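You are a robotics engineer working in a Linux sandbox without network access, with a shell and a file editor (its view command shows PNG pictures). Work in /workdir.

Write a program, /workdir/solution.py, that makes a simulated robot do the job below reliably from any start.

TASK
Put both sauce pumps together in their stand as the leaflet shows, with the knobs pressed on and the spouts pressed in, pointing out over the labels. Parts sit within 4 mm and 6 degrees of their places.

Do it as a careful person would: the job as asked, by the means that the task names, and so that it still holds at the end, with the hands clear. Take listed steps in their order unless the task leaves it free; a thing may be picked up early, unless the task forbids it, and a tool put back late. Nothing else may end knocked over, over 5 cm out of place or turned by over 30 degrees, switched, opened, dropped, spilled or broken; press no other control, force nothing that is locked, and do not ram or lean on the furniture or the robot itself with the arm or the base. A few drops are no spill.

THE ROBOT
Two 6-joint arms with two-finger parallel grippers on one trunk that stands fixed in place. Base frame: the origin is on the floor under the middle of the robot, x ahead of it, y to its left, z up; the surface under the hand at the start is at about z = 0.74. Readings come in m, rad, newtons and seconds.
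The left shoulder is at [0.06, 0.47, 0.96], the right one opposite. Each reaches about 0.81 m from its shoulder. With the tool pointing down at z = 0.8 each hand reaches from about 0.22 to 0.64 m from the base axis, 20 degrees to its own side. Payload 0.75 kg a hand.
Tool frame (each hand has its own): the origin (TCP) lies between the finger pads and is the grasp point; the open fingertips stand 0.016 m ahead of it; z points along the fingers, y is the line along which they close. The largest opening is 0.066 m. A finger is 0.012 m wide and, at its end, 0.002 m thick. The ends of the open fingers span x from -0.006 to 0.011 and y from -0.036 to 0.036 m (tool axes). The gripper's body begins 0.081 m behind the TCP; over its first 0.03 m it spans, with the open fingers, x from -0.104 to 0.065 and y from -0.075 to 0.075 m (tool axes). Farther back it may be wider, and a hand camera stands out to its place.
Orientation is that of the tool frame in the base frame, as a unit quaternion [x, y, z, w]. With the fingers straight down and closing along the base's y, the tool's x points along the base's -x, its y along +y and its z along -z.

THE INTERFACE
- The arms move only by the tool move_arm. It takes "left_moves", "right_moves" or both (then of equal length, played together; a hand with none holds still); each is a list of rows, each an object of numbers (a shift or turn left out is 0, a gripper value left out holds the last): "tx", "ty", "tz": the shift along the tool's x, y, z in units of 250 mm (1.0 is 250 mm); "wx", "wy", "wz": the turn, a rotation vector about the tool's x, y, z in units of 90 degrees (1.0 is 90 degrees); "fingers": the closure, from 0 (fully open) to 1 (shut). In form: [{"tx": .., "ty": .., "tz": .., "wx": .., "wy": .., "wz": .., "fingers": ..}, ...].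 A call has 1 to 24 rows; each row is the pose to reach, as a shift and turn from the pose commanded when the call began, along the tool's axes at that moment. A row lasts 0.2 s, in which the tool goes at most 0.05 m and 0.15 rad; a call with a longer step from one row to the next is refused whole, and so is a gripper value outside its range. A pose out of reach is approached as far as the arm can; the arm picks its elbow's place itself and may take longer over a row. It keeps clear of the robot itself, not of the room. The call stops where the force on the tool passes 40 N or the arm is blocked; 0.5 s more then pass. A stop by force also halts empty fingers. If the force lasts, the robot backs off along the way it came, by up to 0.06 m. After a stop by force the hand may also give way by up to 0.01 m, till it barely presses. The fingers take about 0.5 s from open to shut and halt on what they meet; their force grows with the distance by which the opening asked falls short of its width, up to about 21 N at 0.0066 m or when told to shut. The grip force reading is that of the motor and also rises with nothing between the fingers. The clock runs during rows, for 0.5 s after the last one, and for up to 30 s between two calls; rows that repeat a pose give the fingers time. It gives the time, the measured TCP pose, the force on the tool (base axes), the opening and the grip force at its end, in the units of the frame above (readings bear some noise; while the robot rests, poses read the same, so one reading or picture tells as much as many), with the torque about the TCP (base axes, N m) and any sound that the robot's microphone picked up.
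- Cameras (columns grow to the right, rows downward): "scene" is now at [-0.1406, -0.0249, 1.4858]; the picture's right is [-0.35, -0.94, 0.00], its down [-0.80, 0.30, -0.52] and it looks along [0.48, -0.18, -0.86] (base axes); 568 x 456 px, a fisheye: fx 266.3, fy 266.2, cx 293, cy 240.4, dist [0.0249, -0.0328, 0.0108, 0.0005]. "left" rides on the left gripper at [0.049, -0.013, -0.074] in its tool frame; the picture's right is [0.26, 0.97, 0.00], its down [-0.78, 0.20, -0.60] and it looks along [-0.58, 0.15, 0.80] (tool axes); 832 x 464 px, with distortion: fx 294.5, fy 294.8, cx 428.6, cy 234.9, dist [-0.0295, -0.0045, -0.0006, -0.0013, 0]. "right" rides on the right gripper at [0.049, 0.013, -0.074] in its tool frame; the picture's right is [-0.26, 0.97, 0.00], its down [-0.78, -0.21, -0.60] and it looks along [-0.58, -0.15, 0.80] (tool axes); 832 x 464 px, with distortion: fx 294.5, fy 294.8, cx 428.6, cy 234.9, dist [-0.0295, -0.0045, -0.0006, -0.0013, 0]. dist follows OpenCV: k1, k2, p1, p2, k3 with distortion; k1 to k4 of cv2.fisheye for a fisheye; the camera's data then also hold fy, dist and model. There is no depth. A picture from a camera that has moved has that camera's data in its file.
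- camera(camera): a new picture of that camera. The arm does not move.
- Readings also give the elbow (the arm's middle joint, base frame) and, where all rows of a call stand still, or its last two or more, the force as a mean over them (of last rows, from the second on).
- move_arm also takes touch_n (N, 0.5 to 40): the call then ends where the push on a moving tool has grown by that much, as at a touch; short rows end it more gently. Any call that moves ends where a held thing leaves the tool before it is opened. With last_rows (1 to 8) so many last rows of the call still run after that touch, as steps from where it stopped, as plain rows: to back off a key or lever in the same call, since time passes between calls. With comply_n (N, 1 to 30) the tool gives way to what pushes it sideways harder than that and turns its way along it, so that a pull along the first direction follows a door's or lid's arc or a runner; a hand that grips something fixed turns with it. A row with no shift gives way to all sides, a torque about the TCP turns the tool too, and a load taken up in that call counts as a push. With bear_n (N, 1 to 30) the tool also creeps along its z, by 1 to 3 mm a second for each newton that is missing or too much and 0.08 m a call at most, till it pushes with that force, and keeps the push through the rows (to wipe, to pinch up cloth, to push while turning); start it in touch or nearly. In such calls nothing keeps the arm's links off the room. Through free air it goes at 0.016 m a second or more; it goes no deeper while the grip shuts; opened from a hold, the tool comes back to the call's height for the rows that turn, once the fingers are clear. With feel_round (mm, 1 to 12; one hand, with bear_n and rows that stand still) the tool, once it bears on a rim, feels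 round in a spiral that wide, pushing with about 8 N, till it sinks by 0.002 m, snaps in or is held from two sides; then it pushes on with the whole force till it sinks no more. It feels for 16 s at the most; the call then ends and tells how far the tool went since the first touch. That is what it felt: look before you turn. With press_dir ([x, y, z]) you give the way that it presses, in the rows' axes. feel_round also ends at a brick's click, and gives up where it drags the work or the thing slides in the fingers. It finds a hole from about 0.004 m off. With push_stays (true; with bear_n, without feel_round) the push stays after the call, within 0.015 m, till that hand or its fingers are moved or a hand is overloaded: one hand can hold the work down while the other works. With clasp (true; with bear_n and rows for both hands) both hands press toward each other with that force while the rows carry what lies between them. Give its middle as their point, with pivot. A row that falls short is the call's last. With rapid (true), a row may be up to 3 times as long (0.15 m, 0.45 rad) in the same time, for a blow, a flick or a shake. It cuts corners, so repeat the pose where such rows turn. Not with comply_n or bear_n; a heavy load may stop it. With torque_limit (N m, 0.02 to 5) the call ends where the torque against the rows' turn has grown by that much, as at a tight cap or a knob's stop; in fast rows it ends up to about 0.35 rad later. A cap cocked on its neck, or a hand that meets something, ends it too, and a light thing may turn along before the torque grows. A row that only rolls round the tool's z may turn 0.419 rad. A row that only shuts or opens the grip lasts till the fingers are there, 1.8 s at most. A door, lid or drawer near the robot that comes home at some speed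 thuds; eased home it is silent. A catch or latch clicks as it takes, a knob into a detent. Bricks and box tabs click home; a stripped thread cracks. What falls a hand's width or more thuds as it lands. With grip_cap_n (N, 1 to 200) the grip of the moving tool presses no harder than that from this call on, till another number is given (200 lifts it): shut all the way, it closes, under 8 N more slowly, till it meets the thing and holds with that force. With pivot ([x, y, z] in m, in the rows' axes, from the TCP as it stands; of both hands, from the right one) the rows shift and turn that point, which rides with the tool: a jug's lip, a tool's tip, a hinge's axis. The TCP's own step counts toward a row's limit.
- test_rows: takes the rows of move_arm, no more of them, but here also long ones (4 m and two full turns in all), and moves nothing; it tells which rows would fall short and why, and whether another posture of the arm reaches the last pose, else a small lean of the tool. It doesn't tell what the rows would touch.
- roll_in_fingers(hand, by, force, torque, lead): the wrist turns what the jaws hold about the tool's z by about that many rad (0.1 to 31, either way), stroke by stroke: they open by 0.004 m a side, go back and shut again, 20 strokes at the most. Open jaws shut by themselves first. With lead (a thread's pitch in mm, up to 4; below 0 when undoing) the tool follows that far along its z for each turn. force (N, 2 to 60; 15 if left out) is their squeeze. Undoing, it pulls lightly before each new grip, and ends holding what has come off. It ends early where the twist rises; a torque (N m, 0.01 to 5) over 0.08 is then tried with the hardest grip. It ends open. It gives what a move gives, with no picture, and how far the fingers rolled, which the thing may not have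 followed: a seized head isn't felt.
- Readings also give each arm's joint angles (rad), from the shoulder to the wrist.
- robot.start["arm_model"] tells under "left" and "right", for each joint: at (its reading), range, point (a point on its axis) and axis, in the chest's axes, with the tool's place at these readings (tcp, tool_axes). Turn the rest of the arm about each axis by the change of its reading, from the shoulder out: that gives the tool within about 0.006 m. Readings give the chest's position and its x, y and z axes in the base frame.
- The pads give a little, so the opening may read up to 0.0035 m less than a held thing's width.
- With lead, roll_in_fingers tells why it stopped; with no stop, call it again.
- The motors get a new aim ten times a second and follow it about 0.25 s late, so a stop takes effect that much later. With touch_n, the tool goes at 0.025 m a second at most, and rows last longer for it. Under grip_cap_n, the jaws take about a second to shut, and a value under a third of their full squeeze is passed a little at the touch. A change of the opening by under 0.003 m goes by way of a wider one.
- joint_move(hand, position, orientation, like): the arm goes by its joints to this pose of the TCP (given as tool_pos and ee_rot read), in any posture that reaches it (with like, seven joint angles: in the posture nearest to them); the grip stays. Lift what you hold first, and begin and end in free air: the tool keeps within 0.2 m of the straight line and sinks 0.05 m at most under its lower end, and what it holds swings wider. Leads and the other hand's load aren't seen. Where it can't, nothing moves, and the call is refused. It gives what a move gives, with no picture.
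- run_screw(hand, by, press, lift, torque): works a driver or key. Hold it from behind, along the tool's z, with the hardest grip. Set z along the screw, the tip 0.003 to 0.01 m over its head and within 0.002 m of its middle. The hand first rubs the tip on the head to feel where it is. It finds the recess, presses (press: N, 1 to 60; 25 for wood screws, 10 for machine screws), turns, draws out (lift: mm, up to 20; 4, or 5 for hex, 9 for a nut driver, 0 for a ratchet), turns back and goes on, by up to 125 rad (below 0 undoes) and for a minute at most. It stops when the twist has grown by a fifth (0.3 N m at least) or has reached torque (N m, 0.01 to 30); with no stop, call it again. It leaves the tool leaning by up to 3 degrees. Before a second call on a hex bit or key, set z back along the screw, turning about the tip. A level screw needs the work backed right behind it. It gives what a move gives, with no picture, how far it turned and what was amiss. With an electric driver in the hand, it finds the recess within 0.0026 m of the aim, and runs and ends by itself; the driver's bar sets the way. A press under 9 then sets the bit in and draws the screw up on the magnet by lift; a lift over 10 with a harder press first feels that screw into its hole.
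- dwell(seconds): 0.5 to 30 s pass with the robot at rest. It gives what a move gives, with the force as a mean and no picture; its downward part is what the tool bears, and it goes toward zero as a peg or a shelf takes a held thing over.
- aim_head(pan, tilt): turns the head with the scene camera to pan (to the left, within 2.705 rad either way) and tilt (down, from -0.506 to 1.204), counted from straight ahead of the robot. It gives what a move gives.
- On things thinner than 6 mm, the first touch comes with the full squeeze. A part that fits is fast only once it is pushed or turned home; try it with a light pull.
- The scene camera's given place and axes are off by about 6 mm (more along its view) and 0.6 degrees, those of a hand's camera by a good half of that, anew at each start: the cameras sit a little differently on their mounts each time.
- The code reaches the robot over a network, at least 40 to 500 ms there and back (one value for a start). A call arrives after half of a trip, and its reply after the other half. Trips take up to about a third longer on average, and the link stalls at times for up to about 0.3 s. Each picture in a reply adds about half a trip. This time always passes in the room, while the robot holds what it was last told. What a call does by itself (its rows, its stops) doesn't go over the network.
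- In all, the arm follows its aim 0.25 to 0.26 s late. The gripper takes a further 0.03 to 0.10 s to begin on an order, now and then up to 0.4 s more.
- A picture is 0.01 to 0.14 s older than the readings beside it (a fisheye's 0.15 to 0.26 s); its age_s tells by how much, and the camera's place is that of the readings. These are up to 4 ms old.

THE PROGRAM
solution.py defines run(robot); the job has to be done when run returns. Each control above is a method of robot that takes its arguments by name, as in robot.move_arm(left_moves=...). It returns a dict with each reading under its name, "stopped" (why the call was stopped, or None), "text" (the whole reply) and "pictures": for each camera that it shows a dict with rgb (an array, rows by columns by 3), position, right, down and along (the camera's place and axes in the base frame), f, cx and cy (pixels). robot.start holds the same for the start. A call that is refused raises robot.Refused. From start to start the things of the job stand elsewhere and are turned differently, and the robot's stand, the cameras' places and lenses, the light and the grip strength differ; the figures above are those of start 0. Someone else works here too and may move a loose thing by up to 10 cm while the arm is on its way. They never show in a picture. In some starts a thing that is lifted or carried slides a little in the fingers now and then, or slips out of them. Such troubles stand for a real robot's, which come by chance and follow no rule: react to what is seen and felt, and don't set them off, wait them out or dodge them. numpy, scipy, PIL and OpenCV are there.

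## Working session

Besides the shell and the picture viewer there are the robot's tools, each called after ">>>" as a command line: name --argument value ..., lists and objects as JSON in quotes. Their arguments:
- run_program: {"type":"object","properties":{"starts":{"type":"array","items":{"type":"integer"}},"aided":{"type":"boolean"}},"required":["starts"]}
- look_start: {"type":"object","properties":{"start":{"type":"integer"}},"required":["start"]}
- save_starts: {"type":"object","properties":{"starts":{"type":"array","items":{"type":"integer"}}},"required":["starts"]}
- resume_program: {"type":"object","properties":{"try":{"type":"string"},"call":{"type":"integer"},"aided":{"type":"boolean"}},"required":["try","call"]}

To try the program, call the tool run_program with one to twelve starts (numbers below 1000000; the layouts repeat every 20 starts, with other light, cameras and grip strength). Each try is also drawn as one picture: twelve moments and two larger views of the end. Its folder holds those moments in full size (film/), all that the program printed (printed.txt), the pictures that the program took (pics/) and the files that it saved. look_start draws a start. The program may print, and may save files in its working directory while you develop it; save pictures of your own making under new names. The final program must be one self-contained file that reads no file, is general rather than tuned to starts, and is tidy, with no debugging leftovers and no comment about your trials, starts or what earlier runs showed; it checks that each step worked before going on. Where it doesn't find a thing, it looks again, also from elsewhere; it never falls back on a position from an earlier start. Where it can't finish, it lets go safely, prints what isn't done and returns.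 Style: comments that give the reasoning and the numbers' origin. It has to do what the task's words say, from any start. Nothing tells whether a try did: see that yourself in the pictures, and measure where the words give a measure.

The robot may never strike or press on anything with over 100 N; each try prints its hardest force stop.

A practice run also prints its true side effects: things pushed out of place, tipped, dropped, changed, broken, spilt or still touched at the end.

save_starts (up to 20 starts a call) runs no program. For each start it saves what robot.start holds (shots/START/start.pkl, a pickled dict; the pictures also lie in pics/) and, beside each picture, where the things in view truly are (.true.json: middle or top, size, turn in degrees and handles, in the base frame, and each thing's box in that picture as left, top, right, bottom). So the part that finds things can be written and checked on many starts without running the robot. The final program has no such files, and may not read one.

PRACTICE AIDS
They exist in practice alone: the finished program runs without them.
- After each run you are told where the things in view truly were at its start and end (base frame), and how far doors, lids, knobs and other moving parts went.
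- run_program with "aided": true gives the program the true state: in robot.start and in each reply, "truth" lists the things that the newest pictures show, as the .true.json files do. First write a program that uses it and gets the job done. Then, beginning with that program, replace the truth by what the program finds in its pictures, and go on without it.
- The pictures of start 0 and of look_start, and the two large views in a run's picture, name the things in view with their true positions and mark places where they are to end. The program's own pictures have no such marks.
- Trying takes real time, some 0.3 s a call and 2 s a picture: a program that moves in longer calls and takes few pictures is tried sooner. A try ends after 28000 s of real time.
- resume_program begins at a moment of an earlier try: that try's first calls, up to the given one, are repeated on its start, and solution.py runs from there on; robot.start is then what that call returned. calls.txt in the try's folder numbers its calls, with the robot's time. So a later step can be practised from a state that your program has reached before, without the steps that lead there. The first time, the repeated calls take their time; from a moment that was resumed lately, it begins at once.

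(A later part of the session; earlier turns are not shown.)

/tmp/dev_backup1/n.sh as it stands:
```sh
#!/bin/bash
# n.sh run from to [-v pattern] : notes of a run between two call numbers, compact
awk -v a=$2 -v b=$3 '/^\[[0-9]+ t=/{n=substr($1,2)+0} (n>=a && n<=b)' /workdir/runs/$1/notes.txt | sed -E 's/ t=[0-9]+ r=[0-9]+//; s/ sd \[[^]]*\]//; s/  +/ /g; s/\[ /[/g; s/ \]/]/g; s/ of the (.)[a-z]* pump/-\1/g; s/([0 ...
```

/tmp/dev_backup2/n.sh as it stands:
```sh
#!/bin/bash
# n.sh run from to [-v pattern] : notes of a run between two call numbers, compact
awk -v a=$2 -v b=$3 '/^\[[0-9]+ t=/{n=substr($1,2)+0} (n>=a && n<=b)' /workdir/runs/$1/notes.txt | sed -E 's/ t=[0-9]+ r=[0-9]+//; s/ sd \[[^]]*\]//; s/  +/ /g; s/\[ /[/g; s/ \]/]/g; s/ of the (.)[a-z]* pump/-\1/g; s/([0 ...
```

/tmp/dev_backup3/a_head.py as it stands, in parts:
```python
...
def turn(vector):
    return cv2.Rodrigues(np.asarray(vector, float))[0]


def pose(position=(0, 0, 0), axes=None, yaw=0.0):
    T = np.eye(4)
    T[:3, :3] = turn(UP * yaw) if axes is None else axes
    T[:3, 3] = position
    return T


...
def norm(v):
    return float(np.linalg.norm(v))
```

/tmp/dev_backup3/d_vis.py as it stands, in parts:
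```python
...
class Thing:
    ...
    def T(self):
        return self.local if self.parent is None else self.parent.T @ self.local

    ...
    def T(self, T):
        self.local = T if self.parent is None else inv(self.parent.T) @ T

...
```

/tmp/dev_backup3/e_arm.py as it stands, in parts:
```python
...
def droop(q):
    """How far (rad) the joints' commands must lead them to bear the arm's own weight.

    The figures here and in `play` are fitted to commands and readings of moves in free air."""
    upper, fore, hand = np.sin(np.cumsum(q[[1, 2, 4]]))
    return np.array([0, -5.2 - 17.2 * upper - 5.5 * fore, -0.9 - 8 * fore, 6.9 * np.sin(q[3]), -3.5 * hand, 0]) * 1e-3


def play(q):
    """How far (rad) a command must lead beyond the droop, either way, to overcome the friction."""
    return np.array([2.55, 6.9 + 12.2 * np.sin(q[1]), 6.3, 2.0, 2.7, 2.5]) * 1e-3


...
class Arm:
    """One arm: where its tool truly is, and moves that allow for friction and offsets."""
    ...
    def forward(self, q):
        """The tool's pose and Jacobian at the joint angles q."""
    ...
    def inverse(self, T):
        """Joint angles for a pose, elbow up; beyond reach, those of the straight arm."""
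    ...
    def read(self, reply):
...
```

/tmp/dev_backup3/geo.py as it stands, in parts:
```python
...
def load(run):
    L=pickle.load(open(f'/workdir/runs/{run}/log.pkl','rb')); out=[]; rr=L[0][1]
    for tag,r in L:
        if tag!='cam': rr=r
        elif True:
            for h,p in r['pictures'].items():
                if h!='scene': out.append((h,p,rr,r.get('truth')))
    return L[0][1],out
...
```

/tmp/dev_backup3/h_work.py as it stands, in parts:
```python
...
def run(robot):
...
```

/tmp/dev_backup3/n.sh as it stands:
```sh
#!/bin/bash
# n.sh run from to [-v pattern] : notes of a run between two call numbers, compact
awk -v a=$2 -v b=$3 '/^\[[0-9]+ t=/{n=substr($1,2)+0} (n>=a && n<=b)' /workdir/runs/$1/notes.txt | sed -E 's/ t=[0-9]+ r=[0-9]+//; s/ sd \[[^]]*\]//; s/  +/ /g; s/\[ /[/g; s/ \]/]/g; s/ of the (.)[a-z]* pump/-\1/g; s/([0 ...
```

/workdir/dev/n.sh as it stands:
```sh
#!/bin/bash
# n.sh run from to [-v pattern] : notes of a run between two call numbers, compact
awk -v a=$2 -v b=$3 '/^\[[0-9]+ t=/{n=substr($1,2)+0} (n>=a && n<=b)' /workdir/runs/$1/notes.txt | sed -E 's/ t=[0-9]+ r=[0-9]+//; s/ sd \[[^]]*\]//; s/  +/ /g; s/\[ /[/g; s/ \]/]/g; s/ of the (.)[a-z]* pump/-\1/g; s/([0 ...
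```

```bash
cd /workdir; F='hand |truth|needed|^ |^<|^$|^\[[0-9]+\] [a-z]+-[ry] |grip|Traceback|stand \['; echo lid11; dev/n.sh 018_start11 405 485 "$F" | cut -c1-120 | grep -E 'seen|down|TROUBLE|plan|press|!!!|above' | sed 's/ pad.*//' | head -56 | paste - - ; echo barrel10; dev/n.sh 018_start10 115 185 "$F" | cut -c1-120 | grep -E 'seen|down|TROUBLE|plan|press|!!!|above' | sed 's/ pad.*//' | head -50 | paste - -
```

```text
lid11
[407] seen [0.0 -3.4 -11.9] [-1.8 0.5 0.2]	[408] down 0.0 [0.0 -0.0 1.6] [1.9 2.4 -2.]
[410] seen [-0.1 0.0 10.4] [0.0 -0.5 -0.3]	[411] down 11.7 [0.4 -0.3 11.3] [0.8 -0.6 1.]
[412] down 5.8 [0.6 -0.2 7.6] [0.7 0.3 0.5]	[413] down 0.0 [-0.5 -1.4 0.8] [1.2 -0.2 0.2]
[414] down 0.0 [0.1 -0.0 1.] [-2. -1.4 -1.1]	[417] seen [0.0 -2.7 -9.0] [-1.3 -0.1 0.1]
[418] down 16.0 [4.2 -0.8 22.2] [3. 1.2 8.8]	[420] seen [1.3 -5.6 31.6] [-6.4 5.5 -2.4]
[421] down 31.4 [0.3 -1.6 31.2] [4.2 3.5 -1.1]	[422] down 25.1 [0.7 -0.9 24.2] [-0.6 -0.5 1.3]
[423] down 18.8 [1.5 -0.5 20.7] [0.7 0.7 2.7]	[424] down 12.5 [2.3 -0.1 15.2] [1.8 0. 2.]
[425] down 6.3 [1.8 -0.9 7.3] [1.7 1. 2.2]	[426] down 0.0 [1.9 -0.1 4.2] [0.4 -0.4 9.8]
[429] seen [1.2 2.8 -4.7] [-0.2 1.0 -3.6]	[430] down 0.0 [0.0 -1.4 -0.9] [5. 4.3 -2.1]
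[432] seen [-0.4 -1.1 6.9] [-1.1 0.0 -0.7]	[433] down 6.9 [0.7 -0.4 7.5] [1.5 0. 1.5]
[434] down 0.0 [0.7 -0.2 3.3] [0. -0.9 4.8]	[435] down 0.0 [1.1 0.6 4.4] [0.3 0.5 5.9]
[438] seen [-0.2 -1.1 -3.1] [-0.8 0.6 -0.7]	[439] down 0.0 [0.0 -0.3 -1.2] [3.9 3.4 -2.4]
[441] seen [-0.3 0.0 6.7] [-0.4 0.1 0.0]	[442] down 6.9 [1.1 -0.9 6.9] [-0.4 -0.3 1.8]
[443] down 0.0 [0.3 0.8 3.9] [-0.5 -0.5 6.1]	[444] down 0.0 [0.6 1.2 5.4] [-0.2 -0.1 11.6]
[447] seen [-1.1 -0.8 -3.5] [-0.4 0.6 -0.5]	[448] down 0.0 [-0.2 -1.1 -1.3] [0.3 0.2 -3.9]
[450] seen [1.2 -0.7 5.4] [-0.2 0.0 0.2]	[451] down 6.2 [0.4 -1.2 7.4] [1.6 0. 1.8]
[452] down 0.0 [0.9 0.2 3.5] [-0.8 -0.2 6.4]	[453] down 0.0 [1.3 0.8 5.2] [-4.3 -3.7 10.1]
[456] seen [-0.0 1.1 -3.2] [1.5 0.4 -0.5]	[456] TROUBLE 0 the lid-y does not enter the jar-y
[460] plan right lean 14.0 [0.8 0.6 1.2 0.0 1.0 -0.1] [0.8 0.7 1.3 -0. 0.8 -0.1]	[463] seen [-0.6 3.1 25.0] [-1.0 -0.1 -0.4]
[464] down 0.0 [0.9 0.8 1.0] [0.1 1. 0.5]	[466] seen [0.6 -1.2 7.2] [-0.3 -0.0 -0.1]
[467] down 7.1 [0.3 -0.6 5.3] [-1.2 -1.8 -1.1]	[468] down 0.0 [0.8 0.1 1.4] [0.4 0.7 2.3]
[469] down 0.0 [1.1 0.4 3.4] [2.6 3.4 2.4]	[472] seen [1.3 -0.5 -5.3] [-0.6 -0.0 -0.2]
[473] down 17.8 [3.1 0.2 21.7] [0.2 1.4 0.]	[474] down 0.0 [3.2 0.9 6.8] [2. 1. 5.5]
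[476] seen [3.2 -2.1 14.4] [0.9 -0.0 2.3]	[477] down 14.3 [2.7 -0.4 18.6] [-2.4 -3. 2.8]
[478] down 7.2 [2.6 -1.5 12.5] [-1.7 -2. 5.8]	[481] seen [2.0 -2.7 2.4] [-2.1 1.2 -1.6]
[482] down 0.0 [1.4 -1.4 -0.2] [4.2 3.9 -1.8]	[484] seen [0.1 -1.4 4.7] [-7. 3.9 -1.5]
[485] down 5.7 [0.2 -1.3 4.7] [3.5 3.6 -1.8]	
barrel10
[126] seen [-5.5 0.2 23.9] [0.5 -0.1 -0.]	[127] down 0.0 [1.6 1. -0.6] [-0.3 -0.1 -0.2]
[129] seen [2.6 1.5 5.9] [0.5 -0.6 -0.]	[130] down 6.5 [2.0 0.6 6.3] [0.2 -0.7 0.8]
[131] down 0.0 [1.2 0.5 -0.1] [1. -0.5 -0.7]	[132] down 0.0 [1.0 1.2 -2.3] [-0.3 -0.9 0.1]
[135] seen [2.3 3.8 -11.6] [0.6 -0.5 -0.]	[136] down 0.0 [-0.2 1.5 -2.9] [0.3 -0.4 -2.7]
[138] seen [-0.1 2.3 4.1] [0.6 -0.1 -0.]	[139] down 5.6 [0.7 1.1 5.7] [-0.7 -0.8 0.4]
[140] down 0.0 [1.7 1.1 0.1] [-0.9 -1.2 0.9]	[141] down 0.0 [1. 1.1 -1.0] [-0.8 1.9 -1.2]
[144] seen [2.4 4.3 -11.1] [0.8 -0.5 -0.]	[145] down 0.0 [0.3 1.6 -2.6] [0. -1. -3.]
[147] seen [0.2 2.4 4.4] [0.6 0.1 -0.]	[148] down 5.7 [1.1 1.6 5.3] [0. -0.5 0.7]
[149] down 0.0 [1.9 1.2 -1.1] [0.7 -1.1 0.3]	[150] down 0.0 [2.1 0.8 0.9] [1. -2.3 -0.9]
[153] seen [3.3 0.8 -8.2] [0.1 -0.6 0.]	[154] down 0.0 [0.6 1.2 -2.5] [0.9 -0.9 -3.4]
[156] seen [0.8 2.1 4.6] [0.5 -0.0 -0.]	[157] down 5.8 [1.1 1.1 5.9] [1.5 -0.4 0.2]
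[158] down 0.0 [1.3 0.9 -0.9] [0.6 0.2 0.6]	[159] down 0.0 [1.2 0.7 0.6] [3. -2.4 -0.3]
[162] seen [3.2 2.5 -9.0] [0.5 -0.6 -0.]	[162] TROUBLE 0 the barrel-r does not enter the jar-r
[165] plan left lean 30.0 [-0.8 0.7 1.1 -0.4 0.9 0.9] [-0.8 0.8 1.2 -0.5 0.7 1.1]	[168] seen [0.0 2.2 23.0] [0.3 -0.1 -0.]
[169] down 0.0 [1.0 1.1 0.4] [0.5 -0.2 1.1]	[171] seen [1.5 2.1 6.8] [0.6 -0.3 -0.]
[172] down 6.9 [0.8 1.8 7.2] [0.5 0.1 1.]	[173] down 0.0 [1.3 1.3 -0.6] [1.5 -0.4 1.]
[174] down 0.0 [-0.1 0.0 -0.6] [-2.8 2.7 -1.4]	[177] seen [2.6 -0.6 -8.2] [-0.0 -0.7 0.]
[178] down 37.2 [1.1 0.3 37.2] [0. 0.5 0.]	[179] down 18.6 [1.5 0.4 17.9] [1.1 0.3 0.]
[180] down 0.0 [1.0 0.9 -0.2] [0.5 -0.7 0.1]	[182] seen [1.8 1.9 6.5] [-0.2 -0.4 0.]
[183] down 6.8 [1.7 1.4 5.5] [-3.7 3.8 -0.3]	[184] down 0.0 [0.8 0.1 -0.7] [0.5 -0.2 0.3]
[185] down 0.0 [1.5 0.1 2.1] [-2.4 1.8 3.8]	
```

```bash
cd /workdir; export OMP_NUM_THREADS=1; cat > /tmp/chain.py <<'E'
import pickle,glob,sys
for f in sorted(glob.glob('/workdir/dev/[a-e]_*.py')): exec(open(f).read())
np.set_printoptions(precision=1, suppress=True, linewidth=220)
class R: pass
def rowT(r): return pose(np.array([r['tx'],r['ty'],r['tz']])*0.25,turn(np.array([r['wx'],r['wy'],r['wz']])*np.pi/2))
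def chain(run):
    st=pickle.load(open(sorted(glob.glob(f'/workdir/runs/{run}/state*.pkl'))[0],'rb')); r=R(); r.start=st['start']
    L=pickle.load(open(f'/workdir/runs/{run}/log.pkl','rb')); out={}
    for side in ('left','right'):
        a=Arm(r,side); T=a.forward(a.q)[0]; rec=[]; reset=True
        for c,name,k,rep in L:
            if side+'_tool_pos' not in rep: continue
            q0=a.q; a.read(rep); mine=False
            if name=='joint_move' and k['hand']==side: T=pose(k['position'],Rotation.from_quat(k['orientation']).as_matrix()); reset=True
            if name=='move_arm' and side+'_moves' in k:
                rows=k[side+'_moves']; path=[a.inverse(T)]+[a.inverse(T@rowT(x)) for x in rows]; T=T@rowT(rows[-1]); mine=True
            if rep.get('stopped'): T=a.forward(a.q)[0]; reset=True; mine=False
            if mine: rec.append(dict(c=c,q0=q0,q=a.q,cmd=a.inverse(T),path=np.array(path),reset=reset,gap=a.gap,F=np.array(rep.get(side+'_mean force',rep[side+'_ft_force'])),fingers=rows[-1]['fingers'],tool=a.forward(a.q)[0][:3,3])); reset=False
        out[side]=rec
    return out
if __name__=='__main__':
    D={run.split('/')[-1]:chain(run.split('/')[-1]) for run in sorted(glob.glob('/workdir/runs/018_start*'))}
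    pickle.dump(D,open('/tmp/chain018.pkl','wb'))
    for e in D['018_start15']['left']:
        if 196<e['c']<240: print(e['c'],len(e['path'])-1,'dq',(e['q']-e['q0'])*1000,'lead',(e['cmd']-e['q']-droop(e['q']))*1000,'play',play(e['q'])[1].round(4))
E
python /tmp/chain.py
```

```text
197 13 dq [   78.9   177.3   -96.    782.9   242.1 -1080.5] lead [ 3.1 26.4 11.4  2.  -7.   2.2] play 0.0157
199 6 dq [  1.4  74.4  21.3 -14.7 -95.4   7.9] lead [ 3.5 29.  13.6  4.9 -1.6  4.9] play 0.0163
201 6 dq [ -0.3  38.7   0.1   4.8 -42.   -3.8] lead [ 0.6 33.   7.   7.6 -1.7  2.3] play 0.0166
202 3 dq [ 0.1 -0.  -1.2 -2.5  5.  10.7] lead [ 0.2 33.1  8.3 10.6 -1.3 -3.8] play 0.0166
203 3 dq [-0.   1.2 -0.5  5.5  0.5 -6.1] lead [ 0.3 31.9 15.1  5.1 -7.2 -2.7] play 0.0166
204 3 dq [ 0.4 -1.1  4.1 -1.7 -5.5 -0.4] lead [-0.1 32.9 11.   3.9 -1.6 -2.3] play 0.0166
205 2 dq [-0.3  1.1 -1.5 -0.5  2.3 -1.7] lead [ 0.6  8.6  8.5  2.7 -3.3  4. ] play 0.0166
206 6 dq [ -0.4 -68.7 -19.6  -1.   80.1   1.5] lead [ 0.7 -2.2  7.1  7.7 -0.6 -4.8] play 0.0161
207 12 dq [-263.5  233.1 -698.1   19.5  473.5  -27.8] lead [ 2.5 21.1 20.4 -3.6 -6.4  9.9] play 0.0177
210 5 dq [  5.1   3.2  51.2  -1.5 -61.6   3.1] lead [ 2.4 32.9 15.6 -4.4  1.   7.9] play 0.0177
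213 3 dq [-1.6  6.9  0.3  0.7 10.8  1.9] lead [-1.5 24.6 22.7 -4.9 -8.  -2.7] play 0.0177
214 3 dq [ -0.1   0.3  12.9   3.2 -23.1  -9.4] lead [ 1.4 28.5 20.7 -8.3 -5.4  7.1] play 0.0177
215 3 dq [  0.7   5.2 -27.6   1.2  18.8   3.1] lead [  0.6   3.3  37.6  -0.6 -21.4   0.2] play 0.0178
218 3 dq [-0.1 -9.5  3.8 -3.6  4.  -1. ] lead [ 1.4 -4.5 22.1 -7.1  2.6  4.3] play 0.0177
221 3 dq [ -0.2  -8.   19.3  -1.7 -12.1  -0.3] lead [  1.5  -7.6  30.3  -7.3 -15.8   8. ] play 0.0177
222 4 dq [  0.2   4.6  14.    1.  -20.4  -0.8] lead [  1.1  27.7  28.7  -8.5 -12.4   9.2] play 0.0177
223 3 dq [-0.9  0.5 -1.8  4.8  1.2 -1.9] lead [ 2.2  8.  11.8 -4.2 -3.8  5.1] play 0.0177
226 3 dq [-0.2 -0.  -8.6 -4.4 13.2 -0.6] lead [ 1.5  8.5  1.  -6.7  8.2  8. ] play 0.0177
229 3 dq [  0.1  -1.2   7.7   1.8 -10.2  -0.6] lead [  1.1   9.7  32.   -8.1 -17.1   8.4] play 0.0177
230 3 dq [  0.7   0.4 -21.    2.1  15.1   2.8] lead [  0.6   8.1  31.   -1.5 -17.7   0.5] play 0.0177
233 3 dq [-0.4 -6.2  9.6 -9.  -3.1 -0.5] lead [  5.5  -9.7  32.5  -4.6 -12.7   9.2] play 0.0177
236 3 dq [  1.3 -19.7  37.2   0.3 -28.4   3.2] lead [ 3.9  2.7 15.6 -4.2 -3.7  5. ] play 0.0175
237 4 dq [  0.4   7.2  17.2  -1.6 -20.8   0. ] lead [ 0.9 35.6 10.3 -2.9  0.1  3.3] play 0.0176
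238 3 dq [-0.   0.9 -0.9  3.   3.7 -1.7] lead [ 1.3  7.6 10.9 -2.4 -6.3  4.9] play 0.0176
```

```bash
cd /workdir; export OMP_NUM_THREADS=1; cat > /tmp/c2.py <<'E'
exec(open('/tmp/chain.py').read().split("if __name__")[0])
D=pickle.load(open('/tmp/chain018.pkl','rb'))
L={c:(k,r) for c,n,k,r in pickle.load(open('/workdir/runs/018_start15/log.pkl','rb'))}
for e in D['018_start15']['left']:
    if 206<e['c']<232:
        k,r=L[e['c']]
        print(e['c'],'t%.1f'%r['t'],'q',(e['q']*1000)[[1,2,4]].round(),'read',(np.array(r['left_joint angles'])*1000)[[1,3,5]],'path',*[(p*1000)[[1,2,4]].round().astype(int) for p in e['path'][-4:]],e['F'],r['left_ft_force'])
print(L[215][1]['text'][-700:])
E
python /tmp/c2.py
```

```text
207 t341.9 q [1082.  547. 1365.] read [ 888.  740. 1367.] path [ 994  716 1282] [1078  559 1358] [1078  559 1358] [1078  559 1358] [-4.2  5.6 -0.5] [-5.1, 6.9, -1.3]
210 t345.6 q [1086.  598. 1303.] read [ 890.  794. 1304.] path [1085  573 1340] [1088  590 1321] [1093  605 1304] [1093  605 1304] [ 0.2 -0.9  1.3] [0.2, -0.9, 1.3]
213 t349.1 q [1092.  598. 1314.] read [ 897.  796. 1314.] path [1093  605 1304] [1080  604 1302] [1091  612 1305] [1091  612 1305] [-2.1  3.5 -0.1] [-2.1, 3.5, -0.1]
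214 t350.4 q [1093.  611. 1291.] read [ 897.  806. 1292.] path [1091  612 1305] [1087  604 1309] [1095  623 1285] [1095  623 1285] [ 0.9 -1.3  2.6] [0.9, -1.3, 2.6]
215 t351.6 q [1098.  584. 1310.] read [ 899.  785. 1307.] path [1095  623 1285] [1083  617 1287] [1075  613 1288] [1075  613 1288] [-2.7  4.5 -0.7] [-2.7, 4.5, -0.7]
218 t355.1 q [1088.  588. 1314.] read [ 890.  787. 1312.] path [1075  613 1288] [1068  589 1308] [1058  601 1316] [1058  601 1316] [ 5.1 -7.  -1.4] [5.1, -7.0, -1.4]
221 t358.3 q [1080.  607. 1302.] read [ 885.  803. 1302.] path [1058  601 1316] [1059  593 1309] [1047  628 1285] [1047  628 1285] [ 4.3 -7.5 -1. ] [4.3, -7.5, -1.0]
222 t359.7 q [1085.  621. 1281.] read [ 888.  817. 1283.] path [1075  612 1297] [1083  628 1282] [1087  641 1268] [1087  641 1268] [ 0.7 -0.2  1.1] [0.7, -0.2, 1.1]
223 t360.9 q [1085.  619. 1282.] read [ 890.  815. 1283.] path [1087  641 1268] [1075  629 1274] [1068  622 1278] [1068  622 1278] [ 2.5 -2.5 -2.2] [2.5, -2.5, -2.2]
226 t364.3 q [1085.  610. 1296.] read [ 890.  806. 1297.] path [1068  622 1278] [1068  616 1281] [1068  603 1303] [1068  603 1303] [-1.1  2.3 -2.3] [-1.1, 2.3, -2.3]
229 t367.7 q [1084.  618. 1285.] read [ 887.  817. 1283.] path [1068  603 1303] [1068  616 1291] [1068  641 1268] [1068  641 1268] [ 3.7 -4.2  1.2] [3.7, -4.2, 1.2]
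230 t368.9 q [1085.  597. 1301.] read [ 888.  794. 1300.] path [1068  641 1268] [1067  628 1277] [1067  619 1282] [1067  619 1282] [-2.8  3.9 -1.9] [-2.8, 3.9, -1.9]
[-2.7, 4.5, -0.7]
left_moment: [-0.11, -0.05, 0.01]
left_finger_gap: 0.0141
left_grip_force: 31.0
left_joint angles: [0.934, 0.899, 0.0, 0.785, -0.044, 1.307, -0.08]
left_elbow: [0.2208, 0.2494, 1.1037]
right_tool_pos: [0.3129, -0.08, 0.9338]
right_ee_rot: [-0.226, 0.914, 0.077, 0.328]
right_ft_force: [-0.4, 0.2, 0.1]
right_moment: [0.03, 0.02, 0.02]
right_finger_gap: 0.066
right_grip_force: 0.0
right_joint angles: [1.171, 0.157, 0.0, 1.97, -0.796, 0.606, 1.26]
right_elbow: [0.0997, -0.3704, 1.2459]
left joints allow a turn about the tool's z of: [2.967, -3.142]
chest position: [-0.0001, 0.0001, 0.96]
chest axes: [[1.0, 0.0, 0.0], [0.0, 1.0, 0.0], [0.0, 0.0, 1.0]]
head pan, tilt: [0.0, 0.85]
```

```bash
cd /workdir; export OMP_NUM_THREADS=1; cat > /tmp/c3.py <<'E'
exec(open('/tmp/chain.py').read().split("if __name__")[0])
np.set_printoptions(precision=2)
D=pickle.load(open('/tmp/chain018.pkl','rb'))
st=pickle.load(open(sorted(glob.glob(f'/workdir/runs/018_start10/state*.pkl'))[0],'rb')); r=R(); r.start=st['start']; A=Arm(r,'left')
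# per joint: b = cmd - q - droop - s*play where the joint moved clearly and the last rows went the same way
V={j:{} for j in range(6)}; Vq={}
for run,d in D.items():
  for side,rec in d.items():
    seg=0; B=[]
    for i,e in enumerate(rec):
        seg+=e['reset']; dq=e['q']-e['q0']; p=e['path']; last=p[-1]-p[max(0,len(p)-4)]
        ok=(np.abs(dq)>6e-3)&(np.sign(last)==np.sign(dq))&(np.abs(e['F']).max()<9)&(abs(e['F'][2])<3.5)
        B.append((seg,np.where(ok,e['cmd']-e['q']-droop(e['q'])-np.sign(dq)*play(e['q']),np.nan),np.sign(dq),e['q']))
    for i in range(len(B)):
        for lag in (1,2,3,5,8,15,30):
            if i+lag<len(B) and B[i][0]==B[i+lag][0]:
                near=norm(B[i][3]-B[i+lag][3])<0.35
                for j in range(6):
                    x=B[i+lag][1][j]-B[i][1][j]
                    if np.isfinite(x):
                        V[j].setdefault((lag,near,B[i][2][j]==B[i+lag][2][j]),[]).append(x)
                        if j==2 and near and lag<3 and B[i][2][j]==B[i+lag][2][j]: Vq.setdefault(round(B[i][3][2]*4)/4,[]).append(x)
rs=lambda x:1.48*np.median(np.abs(x))*1000
for near in (True,False):
  for same in (True,False):
    print('near' if near else 'far','same dir' if same else 'opposite')
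    for j in range(6): print('  ',j,*[f"{rs(V[j][k]):5.1f}({len(V[j][k]):3d})" if (k:=(lag,near,same)) in V[j] else '     -    ' for lag in (1,2,3,5,8,15,30)])
print({k:(round(rs(v),1),len(v)) for k,v in sorted(Vq.items())})
E
python /tmp/c3.py
```

```text
near same dir
   0   2.9( 51)   1.5( 13)   1.9(  4)   3.3(  3)   4.1(  3)   3.7( 10)   4.2(  1)
   1   3.3(879)   4.1(484)   3.8(223)   4.7(164)   4.4( 78)   5.2( 65)   5.8( 23)
   2   5.7(745)   7.5(491)   7.5(312)   7.5(276)   7.4(126)  10.2( 72)   8.1( 29)
   3   4.9(308)   5.3(171)   5.9( 99)   4.3( 91)   4.2( 68)   4.4( 19)   5.7(  5)
   4   5.2(920)   6.4(521)   7.0(356)   7.1(329)   7.2(168)   8.3( 92)   7.2( 36)
   5   5.2(426)   6.5(262)   5.8(162)   5.5(134)   7.6( 82)   5.2( 20)   7.0(  5)
near opposite
   0   5.9(167)   4.1( 43)   2.3(  7)   6.5(  6)      -       4.6(  8)  10.3(  4)
   1   4.3(117)   3.7(184)   4.0(217)   4.7(178)   4.3(106)   4.8( 47)   4.0( 16)
   2   8.3(319)   9.6(258)   9.4(253)   8.2(161)   8.6(121)   8.5( 79)  11.1( 42)
   3   6.2(174)   6.0( 77)   8.2( 70)   5.2( 57)   3.2( 67)   4.5( 23)   5.5(  4)
   4   7.5(456)   7.7(518)   7.7(405)   6.6(226)   7.7(159)   6.7( 84)   9.2( 58)
   5   8.2(233)   8.4( 94)   8.6( 78)   6.8( 84)   6.5( 70)   5.8( 30)   5.7(  4)
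far same dir
   0   2.2(110)   3.1(196)   2.7(130)   3.3( 53)   3.4(106)   3.3(102)   2.9(105)
   1   3.5(324)   3.6(263)   4.5(417)   4.4(432)   4.3(662)   3.7(654)   4.5(602)
   2   7.0(264)   6.9(214)   6.8(389)   7.8(529)   7.4(524)   7.5(556)   7.8(495)
   3   8.0(140)   8.0(217)   8.2(191)   6.7(210)   6.2(238)   8.1(280)   7.2(213)
   4   7.6(185)   6.2(211)   6.5(288)   7.1(630)   7.1(669)   7.4(632)   7.1(607)
   5   7.5(184)  10.1(231)   9.4(229)   6.6(290)   7.0(308)   8.2(352)   7.8(301)
far opposite
   0   3.1(198)   3.2(216)   2.8(152)   5.8(142)   5.8(124)   3.2(134)   5.1( 93)
   1   4.7(225)   4.3(406)   3.7(440)   4.4(541)   4.4(345)   4.3(488)   4.4(515)
   2   6.2(312)   6.4(420)   7.3(426)   8.0(442)   7.9(595)   7.8(647)   7.8(635)
   3   6.6(268)   8.6(263)   8.4(288)   7.4(167)   7.0(196)   7.4(272)   6.5(197)
   4   6.1(236)   6.7(308)   7.5(477)   7.4(415)   7.7(510)   7.8(672)   7.1(656)
   5   8.0(251)   8.4(291)   9.1(318)   7.6(237)   8.0(281)   8.3(355)   7.7(303)
{0.25: (np.float64(49.4), 1), 0.5: (np.float64(13.8), 30), 0.75: (np.float64(8.4), 406), 1.0: (np.float64(6.4), 394), 1.25: (np.float64(5.0), 264), 1.5: (np.float64(4.2), 80), 1.75: (np.float64(4.5), 41), 2.0: (np.float64(3.9), 19), 2.25: (np.float64(4.0), 1)}
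```

```bash
cd /workdir/dev; ls; wc -l a_head.py b_mesh.py c_parts.py d_vis.py e_arm.py f_bench.py g_plan.py h_work.py; cat e_arm.py
```

```text
a_head.py
b_mesh.py
base.py
build.py
c_parts.py
crop.py
d_vis.py
dbg.py
dump.py
e1.py
e2.py
e3.py
e_arm.py
f_bench.py
fingerfit.py
g_plan.py
geo.py
h_work.py
hook.py
looks.py
mont.py
n.sh
replay.py
state2.pkl
state3.pkl
t1.py
t2.py
   73 a_head.py
   70 b_mesh.py
  139 c_parts.py
  290 d_vis.py
  283 e_arm.py
  219 f_bench.py
  239 g_plan.py
  592 h_work.py
 1905 total
# ---------------------------------------------------------------------------
# The arms. Joints: waist, shoulder, elbow, forearm roll, wrist, hand roll.
# ---------------------------------------------------------------------------

OPEN = 0.066
STIFFNESS = np.array([65.0, 265.0, 230.0, 68.0, 100.0, 8.0])  # N m / rad, from the force readings


class Trouble(Exception):
    """A step did not go as meant."""


class Missing(Trouble):
    """A thing is not where it was taken to be."""

    def __init__(self, thing):
        super().__init__(f"the {thing.name} is not where it was")
        self.thing = thing


def droop(q):
    """How far (rad) the joints' commands must lead them to bear the arm's own weight.

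    The figures here and in `play` are fitted to commands and readings of moves in free air."""
    upper, fore, hand = np.sin(np.cumsum(q[[1, 2, 4]]))
    return np.array([0, -5.2 - 17.2 * upper - 5.5 * fore, -0.9 - 8 * fore, 6.9 * np.sin(q[3]), -3.5 * hand, 0]) * 1e-3


def play(q):
    """How far (rad) a command must lead beyond the droop, either way, to overcome the friction."""
    return np.array([2.55, 6.9 + 12.2 * np.sin(q[1]), 6.3, 2.0, 2.7, 2.5]) * 1e-3


def tool_axes(azimuth, lean):
    """Fingers down, then leaning to point along the azimuth, closing level across it."""
    return turn(UP * azimuth) @ turn([0, -lean, 0]) @ np.diag([-1.0, 1.0, -1.0])


def camera_pose(picture):
    u, _, vt = np.linalg.svd(np.transpose([picture["right"], picture["down"], picture["along"]]))
    return pose(picture["position"], u @ vt)


class Arm:
    """One arm: where its tool truly is, and moves that allow for friction and offsets."""

    def __init__(self, robot, side):
        self.robot, self.side, self.partner = robot, side, None
        self.outward = 1 if side == "left" else -1
        model = robot.start["arm_model"][side]
        points = np.array(model["point"] + [model["tcp"]])[[1, 3, 5, 7]]
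        self.shoulder = points[0] + robot.start["chest position"]
        self.links = np.linalg.norm(np.diff(points, axis=0), axis=1)
        self.tool = Thing(side + " hand", body_mesh())
        self.tips, self.stubs = zip(*[[Thing("finger", mesh, parent=self.tool) for mesh in finger_meshes(sign)]
                                      for sign in (1, -1)])
        self.offsets = np.zeros(9)  # of the joints' zeros, and of the shoulder's place
        self.rest = np.zeros(6)  # what the offsets left unexplained in the last picture
        self.sightings = []
        self.opening, self.held, self.snapped = OPEN, None, False
        self.read(robot.start)
        self.command = self.q
        self.bias, self.samples = np.zeros(6), 0  # droop beyond the usual, and the moves that told of it
        self.mount = inv(self.tool.T) @ camera_pose(robot.start["pictures"][side])
        self.camera = Thing(side + " camera", None, self.mount, self.tool)

    def forward(self, q):
        """The tool's pose and Jacobian at the joint angles q."""
        T, frames = pose(self.shoulder), []
        for angle, axis, length in zip(q, (2, 1, 1, 2, 1, 2), (0, *self.links[:2], 0, 0, self.links[2])):
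            frames.append((T[:3, 3], T[:3, axis]))
            axes = turn(np.eye(3)[axis] * angle)
            T = T @ pose(axes[:, 2] * length, axes)
        places, axes = map(np.array, zip(*frames))
        return T, np.c_[np.cross(axes, T[:3, 3] - places), axes].T

    def wrist(self, T):
        return T[:3, 3] - self.links[2] * T[:3, 2]

    def inverse(self, T):
        """Joint angles for a pose, elbow up; beyond reach, those of the straight arm."""
        w = self.wrist(T) - self.shoulder
        upper, fore = self.links[:2]
        elbow = np.arccos(np.clip((w @ w - upper ** 2 - fore ** 2) / (2 * upper * fore), -1, 1))
        waist = np.arctan2(w[1], w[0])
        shoulder = np.arctan2(norm(w[:2]), w[2]) - np.arctan2(fore * np.sin(elbow), upper + fore * np.cos(elbow))
        M = (turn(UP * waist) @ turn([0, shoulder + elbow, 0])).T @ T[:3, :3]
        return np.array([waist, shoulder, elbow, np.arctan2(M[1, 2], M[0, 2]),
                         np.arccos(np.clip(M[2, 2], -1, 1)), np.arctan2(M[2, 1], -M[2, 0])])

    def ease(self, T):
        """Smallest margin (rad) to a straight or folded elbow, a straight wrist and the joints' stops."""
        q = self.inverse(T)
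        return min(q[2] - 0.42, 2.6 - q[2], 1.35 - q[1], q[4] - 0.3, 2.1 - q[4], 1.5 - abs(q[3]), 2.8 - abs(q[5]))

    def within_reach(self, T):
        """The pose, drawn toward the shoulder if the wrist would be over 0.585 m from it."""
        w = self.wrist(T) - self.shoulder
        excess = norm(w[:2]) - np.sqrt(0.585 ** 2 - w[2] ** 2)
        return shifted(T, -unit(w * [1, 1, 0]) * max(excess, 0))

    def modelled(self, q):
        T, J = self.forward(q + self.offsets[:6])
        return shifted(T, self.offsets[6:]), J

    def joints_for(self, T, rest):
        return self.inverse(shifted(nudged(T, -rest), -self.offsets[6:])) - self.offsets[:6]

    def read(self, reply):
        self.reply = reply
        axes = Rotation.from_quat(reply[self.side + "_ee_rot"]).as_matrix()
        self.q = self.inverse(pose(reply[self.side + "_tool_pos"], axes))
        self.gap = reply[self.side + "_finger_gap"]
        self.snapped |= "snap" in str(reply.get("heard"))
        self.tool.T = nudged(self.modelled(self.q)[0], self.rest)
        for tip, stub, sign in zip(self.tips, self.stubs, (1, -1)):
            tip.local = stub.local = pose((0, sign * self.gap / 2, 0))

    def learn(self, sightings=None):
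        """Fit the offsets to all poses that pictures have shown, the present one last."""
        others = [(q, T) for q, T in self.sightings if norm(q - self.q) > 0.15]
        self.sightings = sightings or others + [(self.q, self.tool.T)]
        # The offsets explain a pose to about 1.5 mm and 0.4 degrees.
        weight = 1 / spread(1.5, 1.5, 0.4, 0.4)
        prior = 1 / np.array([0.03] * 3 + [0.07] * 3 + [0.015, 0.015, 0.004])
        for _ in range(2):
            rows, errors = [np.diag(prior)], [-prior * self.offsets]
            for q, seen in self.sightings:
                T, J = self.modelled(q)
                rows.append(np.c_[J, np.eye(6, 3)] * weight[:, None])
                errors.append(twist_between(T, seen) * weight)
            self.offsets += np.linalg.lstsq(np.vstack(rows), np.concatenate(errors), rcond=None)[0]
        q, seen = self.sightings[-1]
        self.rest = twist_between(self.modelled(q)[0], seen)
        self.read(self.reply)

    def jump(self, T):
        """Go by the joints, from any posture."""
        self.rest = np.zeros(6)
        self.command = self.joints_for(T, self.rest)
        T = self.forward(self.command)[0]
        self.read(self.robot.joint_move(hand=self.side, position=T[:3, 3].tolist(),
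                                        orientation=Rotation.from_matrix(T[:3, :3]).as_quat().tolist(),
                                        like=list(self.reply[self.side + "_joint angles"])))

    def between(self, A, B, share):
        """A pose on the way from A to B; the wrist goes straight, and so stays within reach."""
        axes = turn(twist_between(A, B)[3:] * share) @ A[:3, :3]
        return pose(self.wrist(A) * (1 - share) + self.wrist(B) * share + self.links[2] * axes[:, 2], axes)

    def move(self, *goals, step=0.03, free=True):
        """Take the tool through the goals, at most `step` a row and slower toward the end."""
        poses = [self.tool.T]
        for goal in goals:
            start, way = poses[-1], twist_between(poses[-1], goal)
            count = int(max(norm(way[:3]) / step, norm(way[3:]) / 0.11)) + 1
            shares = np.arange(1, count + 1) / count
            if goal is goals[-1] and norm(way[:3]) > 0.01 * count:
                shares = np.r_[shares[:-1], 1 - 0.4 / count, 1 - 0.1 / count, 1]
            poses += [self.between(start, goal, share) for share in shares]
        # What a picture showed beyond the offsets holds only near the place where it was taken.
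        rests = [self.rest * np.exp(-(norm(twist_between(poses[0], T) * [1, 1, 1, 0.2, 0.2, 0.2]) / 0.15) ** 2)
                 for T in poses[1:]]
        path = [self.joints_for(T, rest) for T, rest in zip(poses[1:], rests)]
        self.rest = rests[-1]
        self.follow(path, free)

    def lead(self):
        """How far the commands now lead the joints, beyond the droop."""
        return self.command - droop(self.q) - self.bias - self.q

    def follow(self, path, free):
        """Take the joints along a path, each aim leading by the play in its joint's direction."""
        at, lead, aims = self.q, np.zeros(6), []
        for q in path:
            # Each call's aim is about 1 mrad off at random; a joint with less to go is left to its friction.
            moving = np.abs(q - at) > 1e-3
            lead = np.where(moving, np.sign(q - at) * play(q), lead)
            if not aims and (np.abs(lead - self.lead()) > play(q)).any():
                aims.append(at + 0.7 * lead)  # all joints then set off together
            at = np.where(moving, q, at)
            aims.append(at + lead)
        self.aim(aims + aims[-1:])
        if free:
            self.samples += 1
            self.bias += np.clip(at - self.q, -0.015, 0.015) * max(0.15, 1 / (self.samples + 1))

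    def calls(self, commands):
        """The rows that give these commands, 24 to a call; a step too long for one row gets several."""
        poses = [self.forward(self.command)[0]]
        for command in commands:
            A, way = poses[-1], twist_between(poses[-1], self.forward(command)[0])
            count = int(max(norm(way[:3]) / 0.048, norm(way[3:]) / 0.145)) + 1
            poses += [nudged(A, way * (k + 1) / count) for k in range(count)]
        for first in range(0, len(poses) - 1, 24):
            steps = [twist_between(np.eye(4), inv(poses[first]) @ T) for T in poses[first + 1:first + 25]]
            yield [dict(zip(("tx", "ty", "tz", "wx", "wy", "wz"), (step / np.repeat([0.25, np.pi / 2], 3)).tolist()),
                        fingers=1 - self.opening / OPEN) for step in steps]

    def aim(self, aims, partner_aims=()):
        """Give the motors these aims in turn; the other arm may get as many, if all steps are short."""
        plans = {arm: [q + droop(q) + arm.bias for q in qs]
                 for arm, qs in ((self, aims), (self.partner, partner_aims)) if qs}
        for call in zip(*[arm.calls(commands) for arm, commands in plans.items()]):
            reply = self.robot.move_arm(**{arm.side + "_moves": rows for arm, rows in zip(plans, call)})
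            for arm in (self, self.partner):
                arm.read(reply)
                if reply["stopped"]:
                    arm.command, arm.samples = arm.q, 0  # a stop makes the measured poses the commanded ones
            if reply["stopped"]:
                self.check_load()
                raise Trouble(reply["stopped"])
        for arm, commands in plans.items():
            arm.command = commands[-1]
        self.check_load()

    def check_load(self):
        """The fingers shut further if a part has slipped out."""
        part = self.held
        if part is not None and self.gap < 4 * MM:
            self.held = None
            part.rest_on(None)
            raise Missing(part)

    def reach(self, goal, aside, height):
        """Move down to the goal, and again if the readings show the tool beyond these bounds of it."""
        for _ in range(4):
            self.move(goal, step=0.015, free=False)
            off = self.tool.at - goal[:3, 3]
            note('      reach', off * 1000)  # dev
            if norm(off[:2]) < aside and abs(off[2]) < height or off[2] > 7 * MM:
                break
        if norm(off) > 7 * MM:
            raise Trouble(f"something is in the {self.side} hand's way")

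    def lower(self, goal, step):
        """Go to the goal, downward step by step; stop where something holds the hand up."""
        height = self.tool.at[2] - goal[2, 3]
        for rise in np.linspace(height, 0, max(1, int(height / step + 0.75)) + 1)[1:]:
            self.move(shifted(goal, UP * rise), step=0.01, free=False)
            note('  down', round(rise * 1000, 1), (self.tool.at - goal[:3, 3]) * 1000, self.force())  # dev
            # The arm gives by about a millimetre for each newton.
            if self.tool.at[2] - goal[2, 3] - rise > 4 * MM and self.force()[2] > 3:
                break

    def lift(self, height):
        self.move(self.within_reach(shifted(self.tool.T, UP * height)), free=self.held is None)

    def relax(self):
        """Stop pushing."""
        self.aim([self.q + 0.4 * self.lead(), self.q, self.q])

    def lead_for(self, force, way=None):
        """The lead with which the tool pushes with a force while it stands or moves some way."""
        J = self.modelled(self.q)[1]
        torque = J[:3].T @ force
        turning = torque / 0.3 if way is None else np.linalg.solve(J, way) / 0.003
        return torque / STIFFNESS + play(self.q) * np.tanh(turning)

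    def ramp(self, goal, lead):
        """Aims that go gradually to a pose with a lead, to move something heavy without a jolt."""
        # From a lead of 0.13 rad at the waist, the arm counts as blocked.
        end = self.joints_for(goal, self.rest) + np.r_[np.clip(lead[0], -0.1, 0.1), lead[1:]]
        return [*np.linspace(self.q + self.lead(), end, 5)[1:], end]

    def force(self):
        return np.array(self.reply.get(self.side + "_mean force", self.reply[self.side + "_ft_force"]))

    def fingers(self, opening):
        self.opening = float(np.clip(opening, 0, OPEN))
        self.aim([self.q] * 2)

    def view(self):
        return View(self.robot.camera(camera=self.side)["pictures"][self.side], self.camera)

    def leave_behind(self, view):
        """Give a picture a hand of its own, which stays where it was taken; return that hand."""
        tool = Thing("tool", None, self.tool.T)
        view.camera = Thing("camera", None, self.camera.local, tool)
        view.hand = [Thing("finger", finger.mesh, finger.local, tool) for finger in self.tips + self.stubs]
        return tool
```

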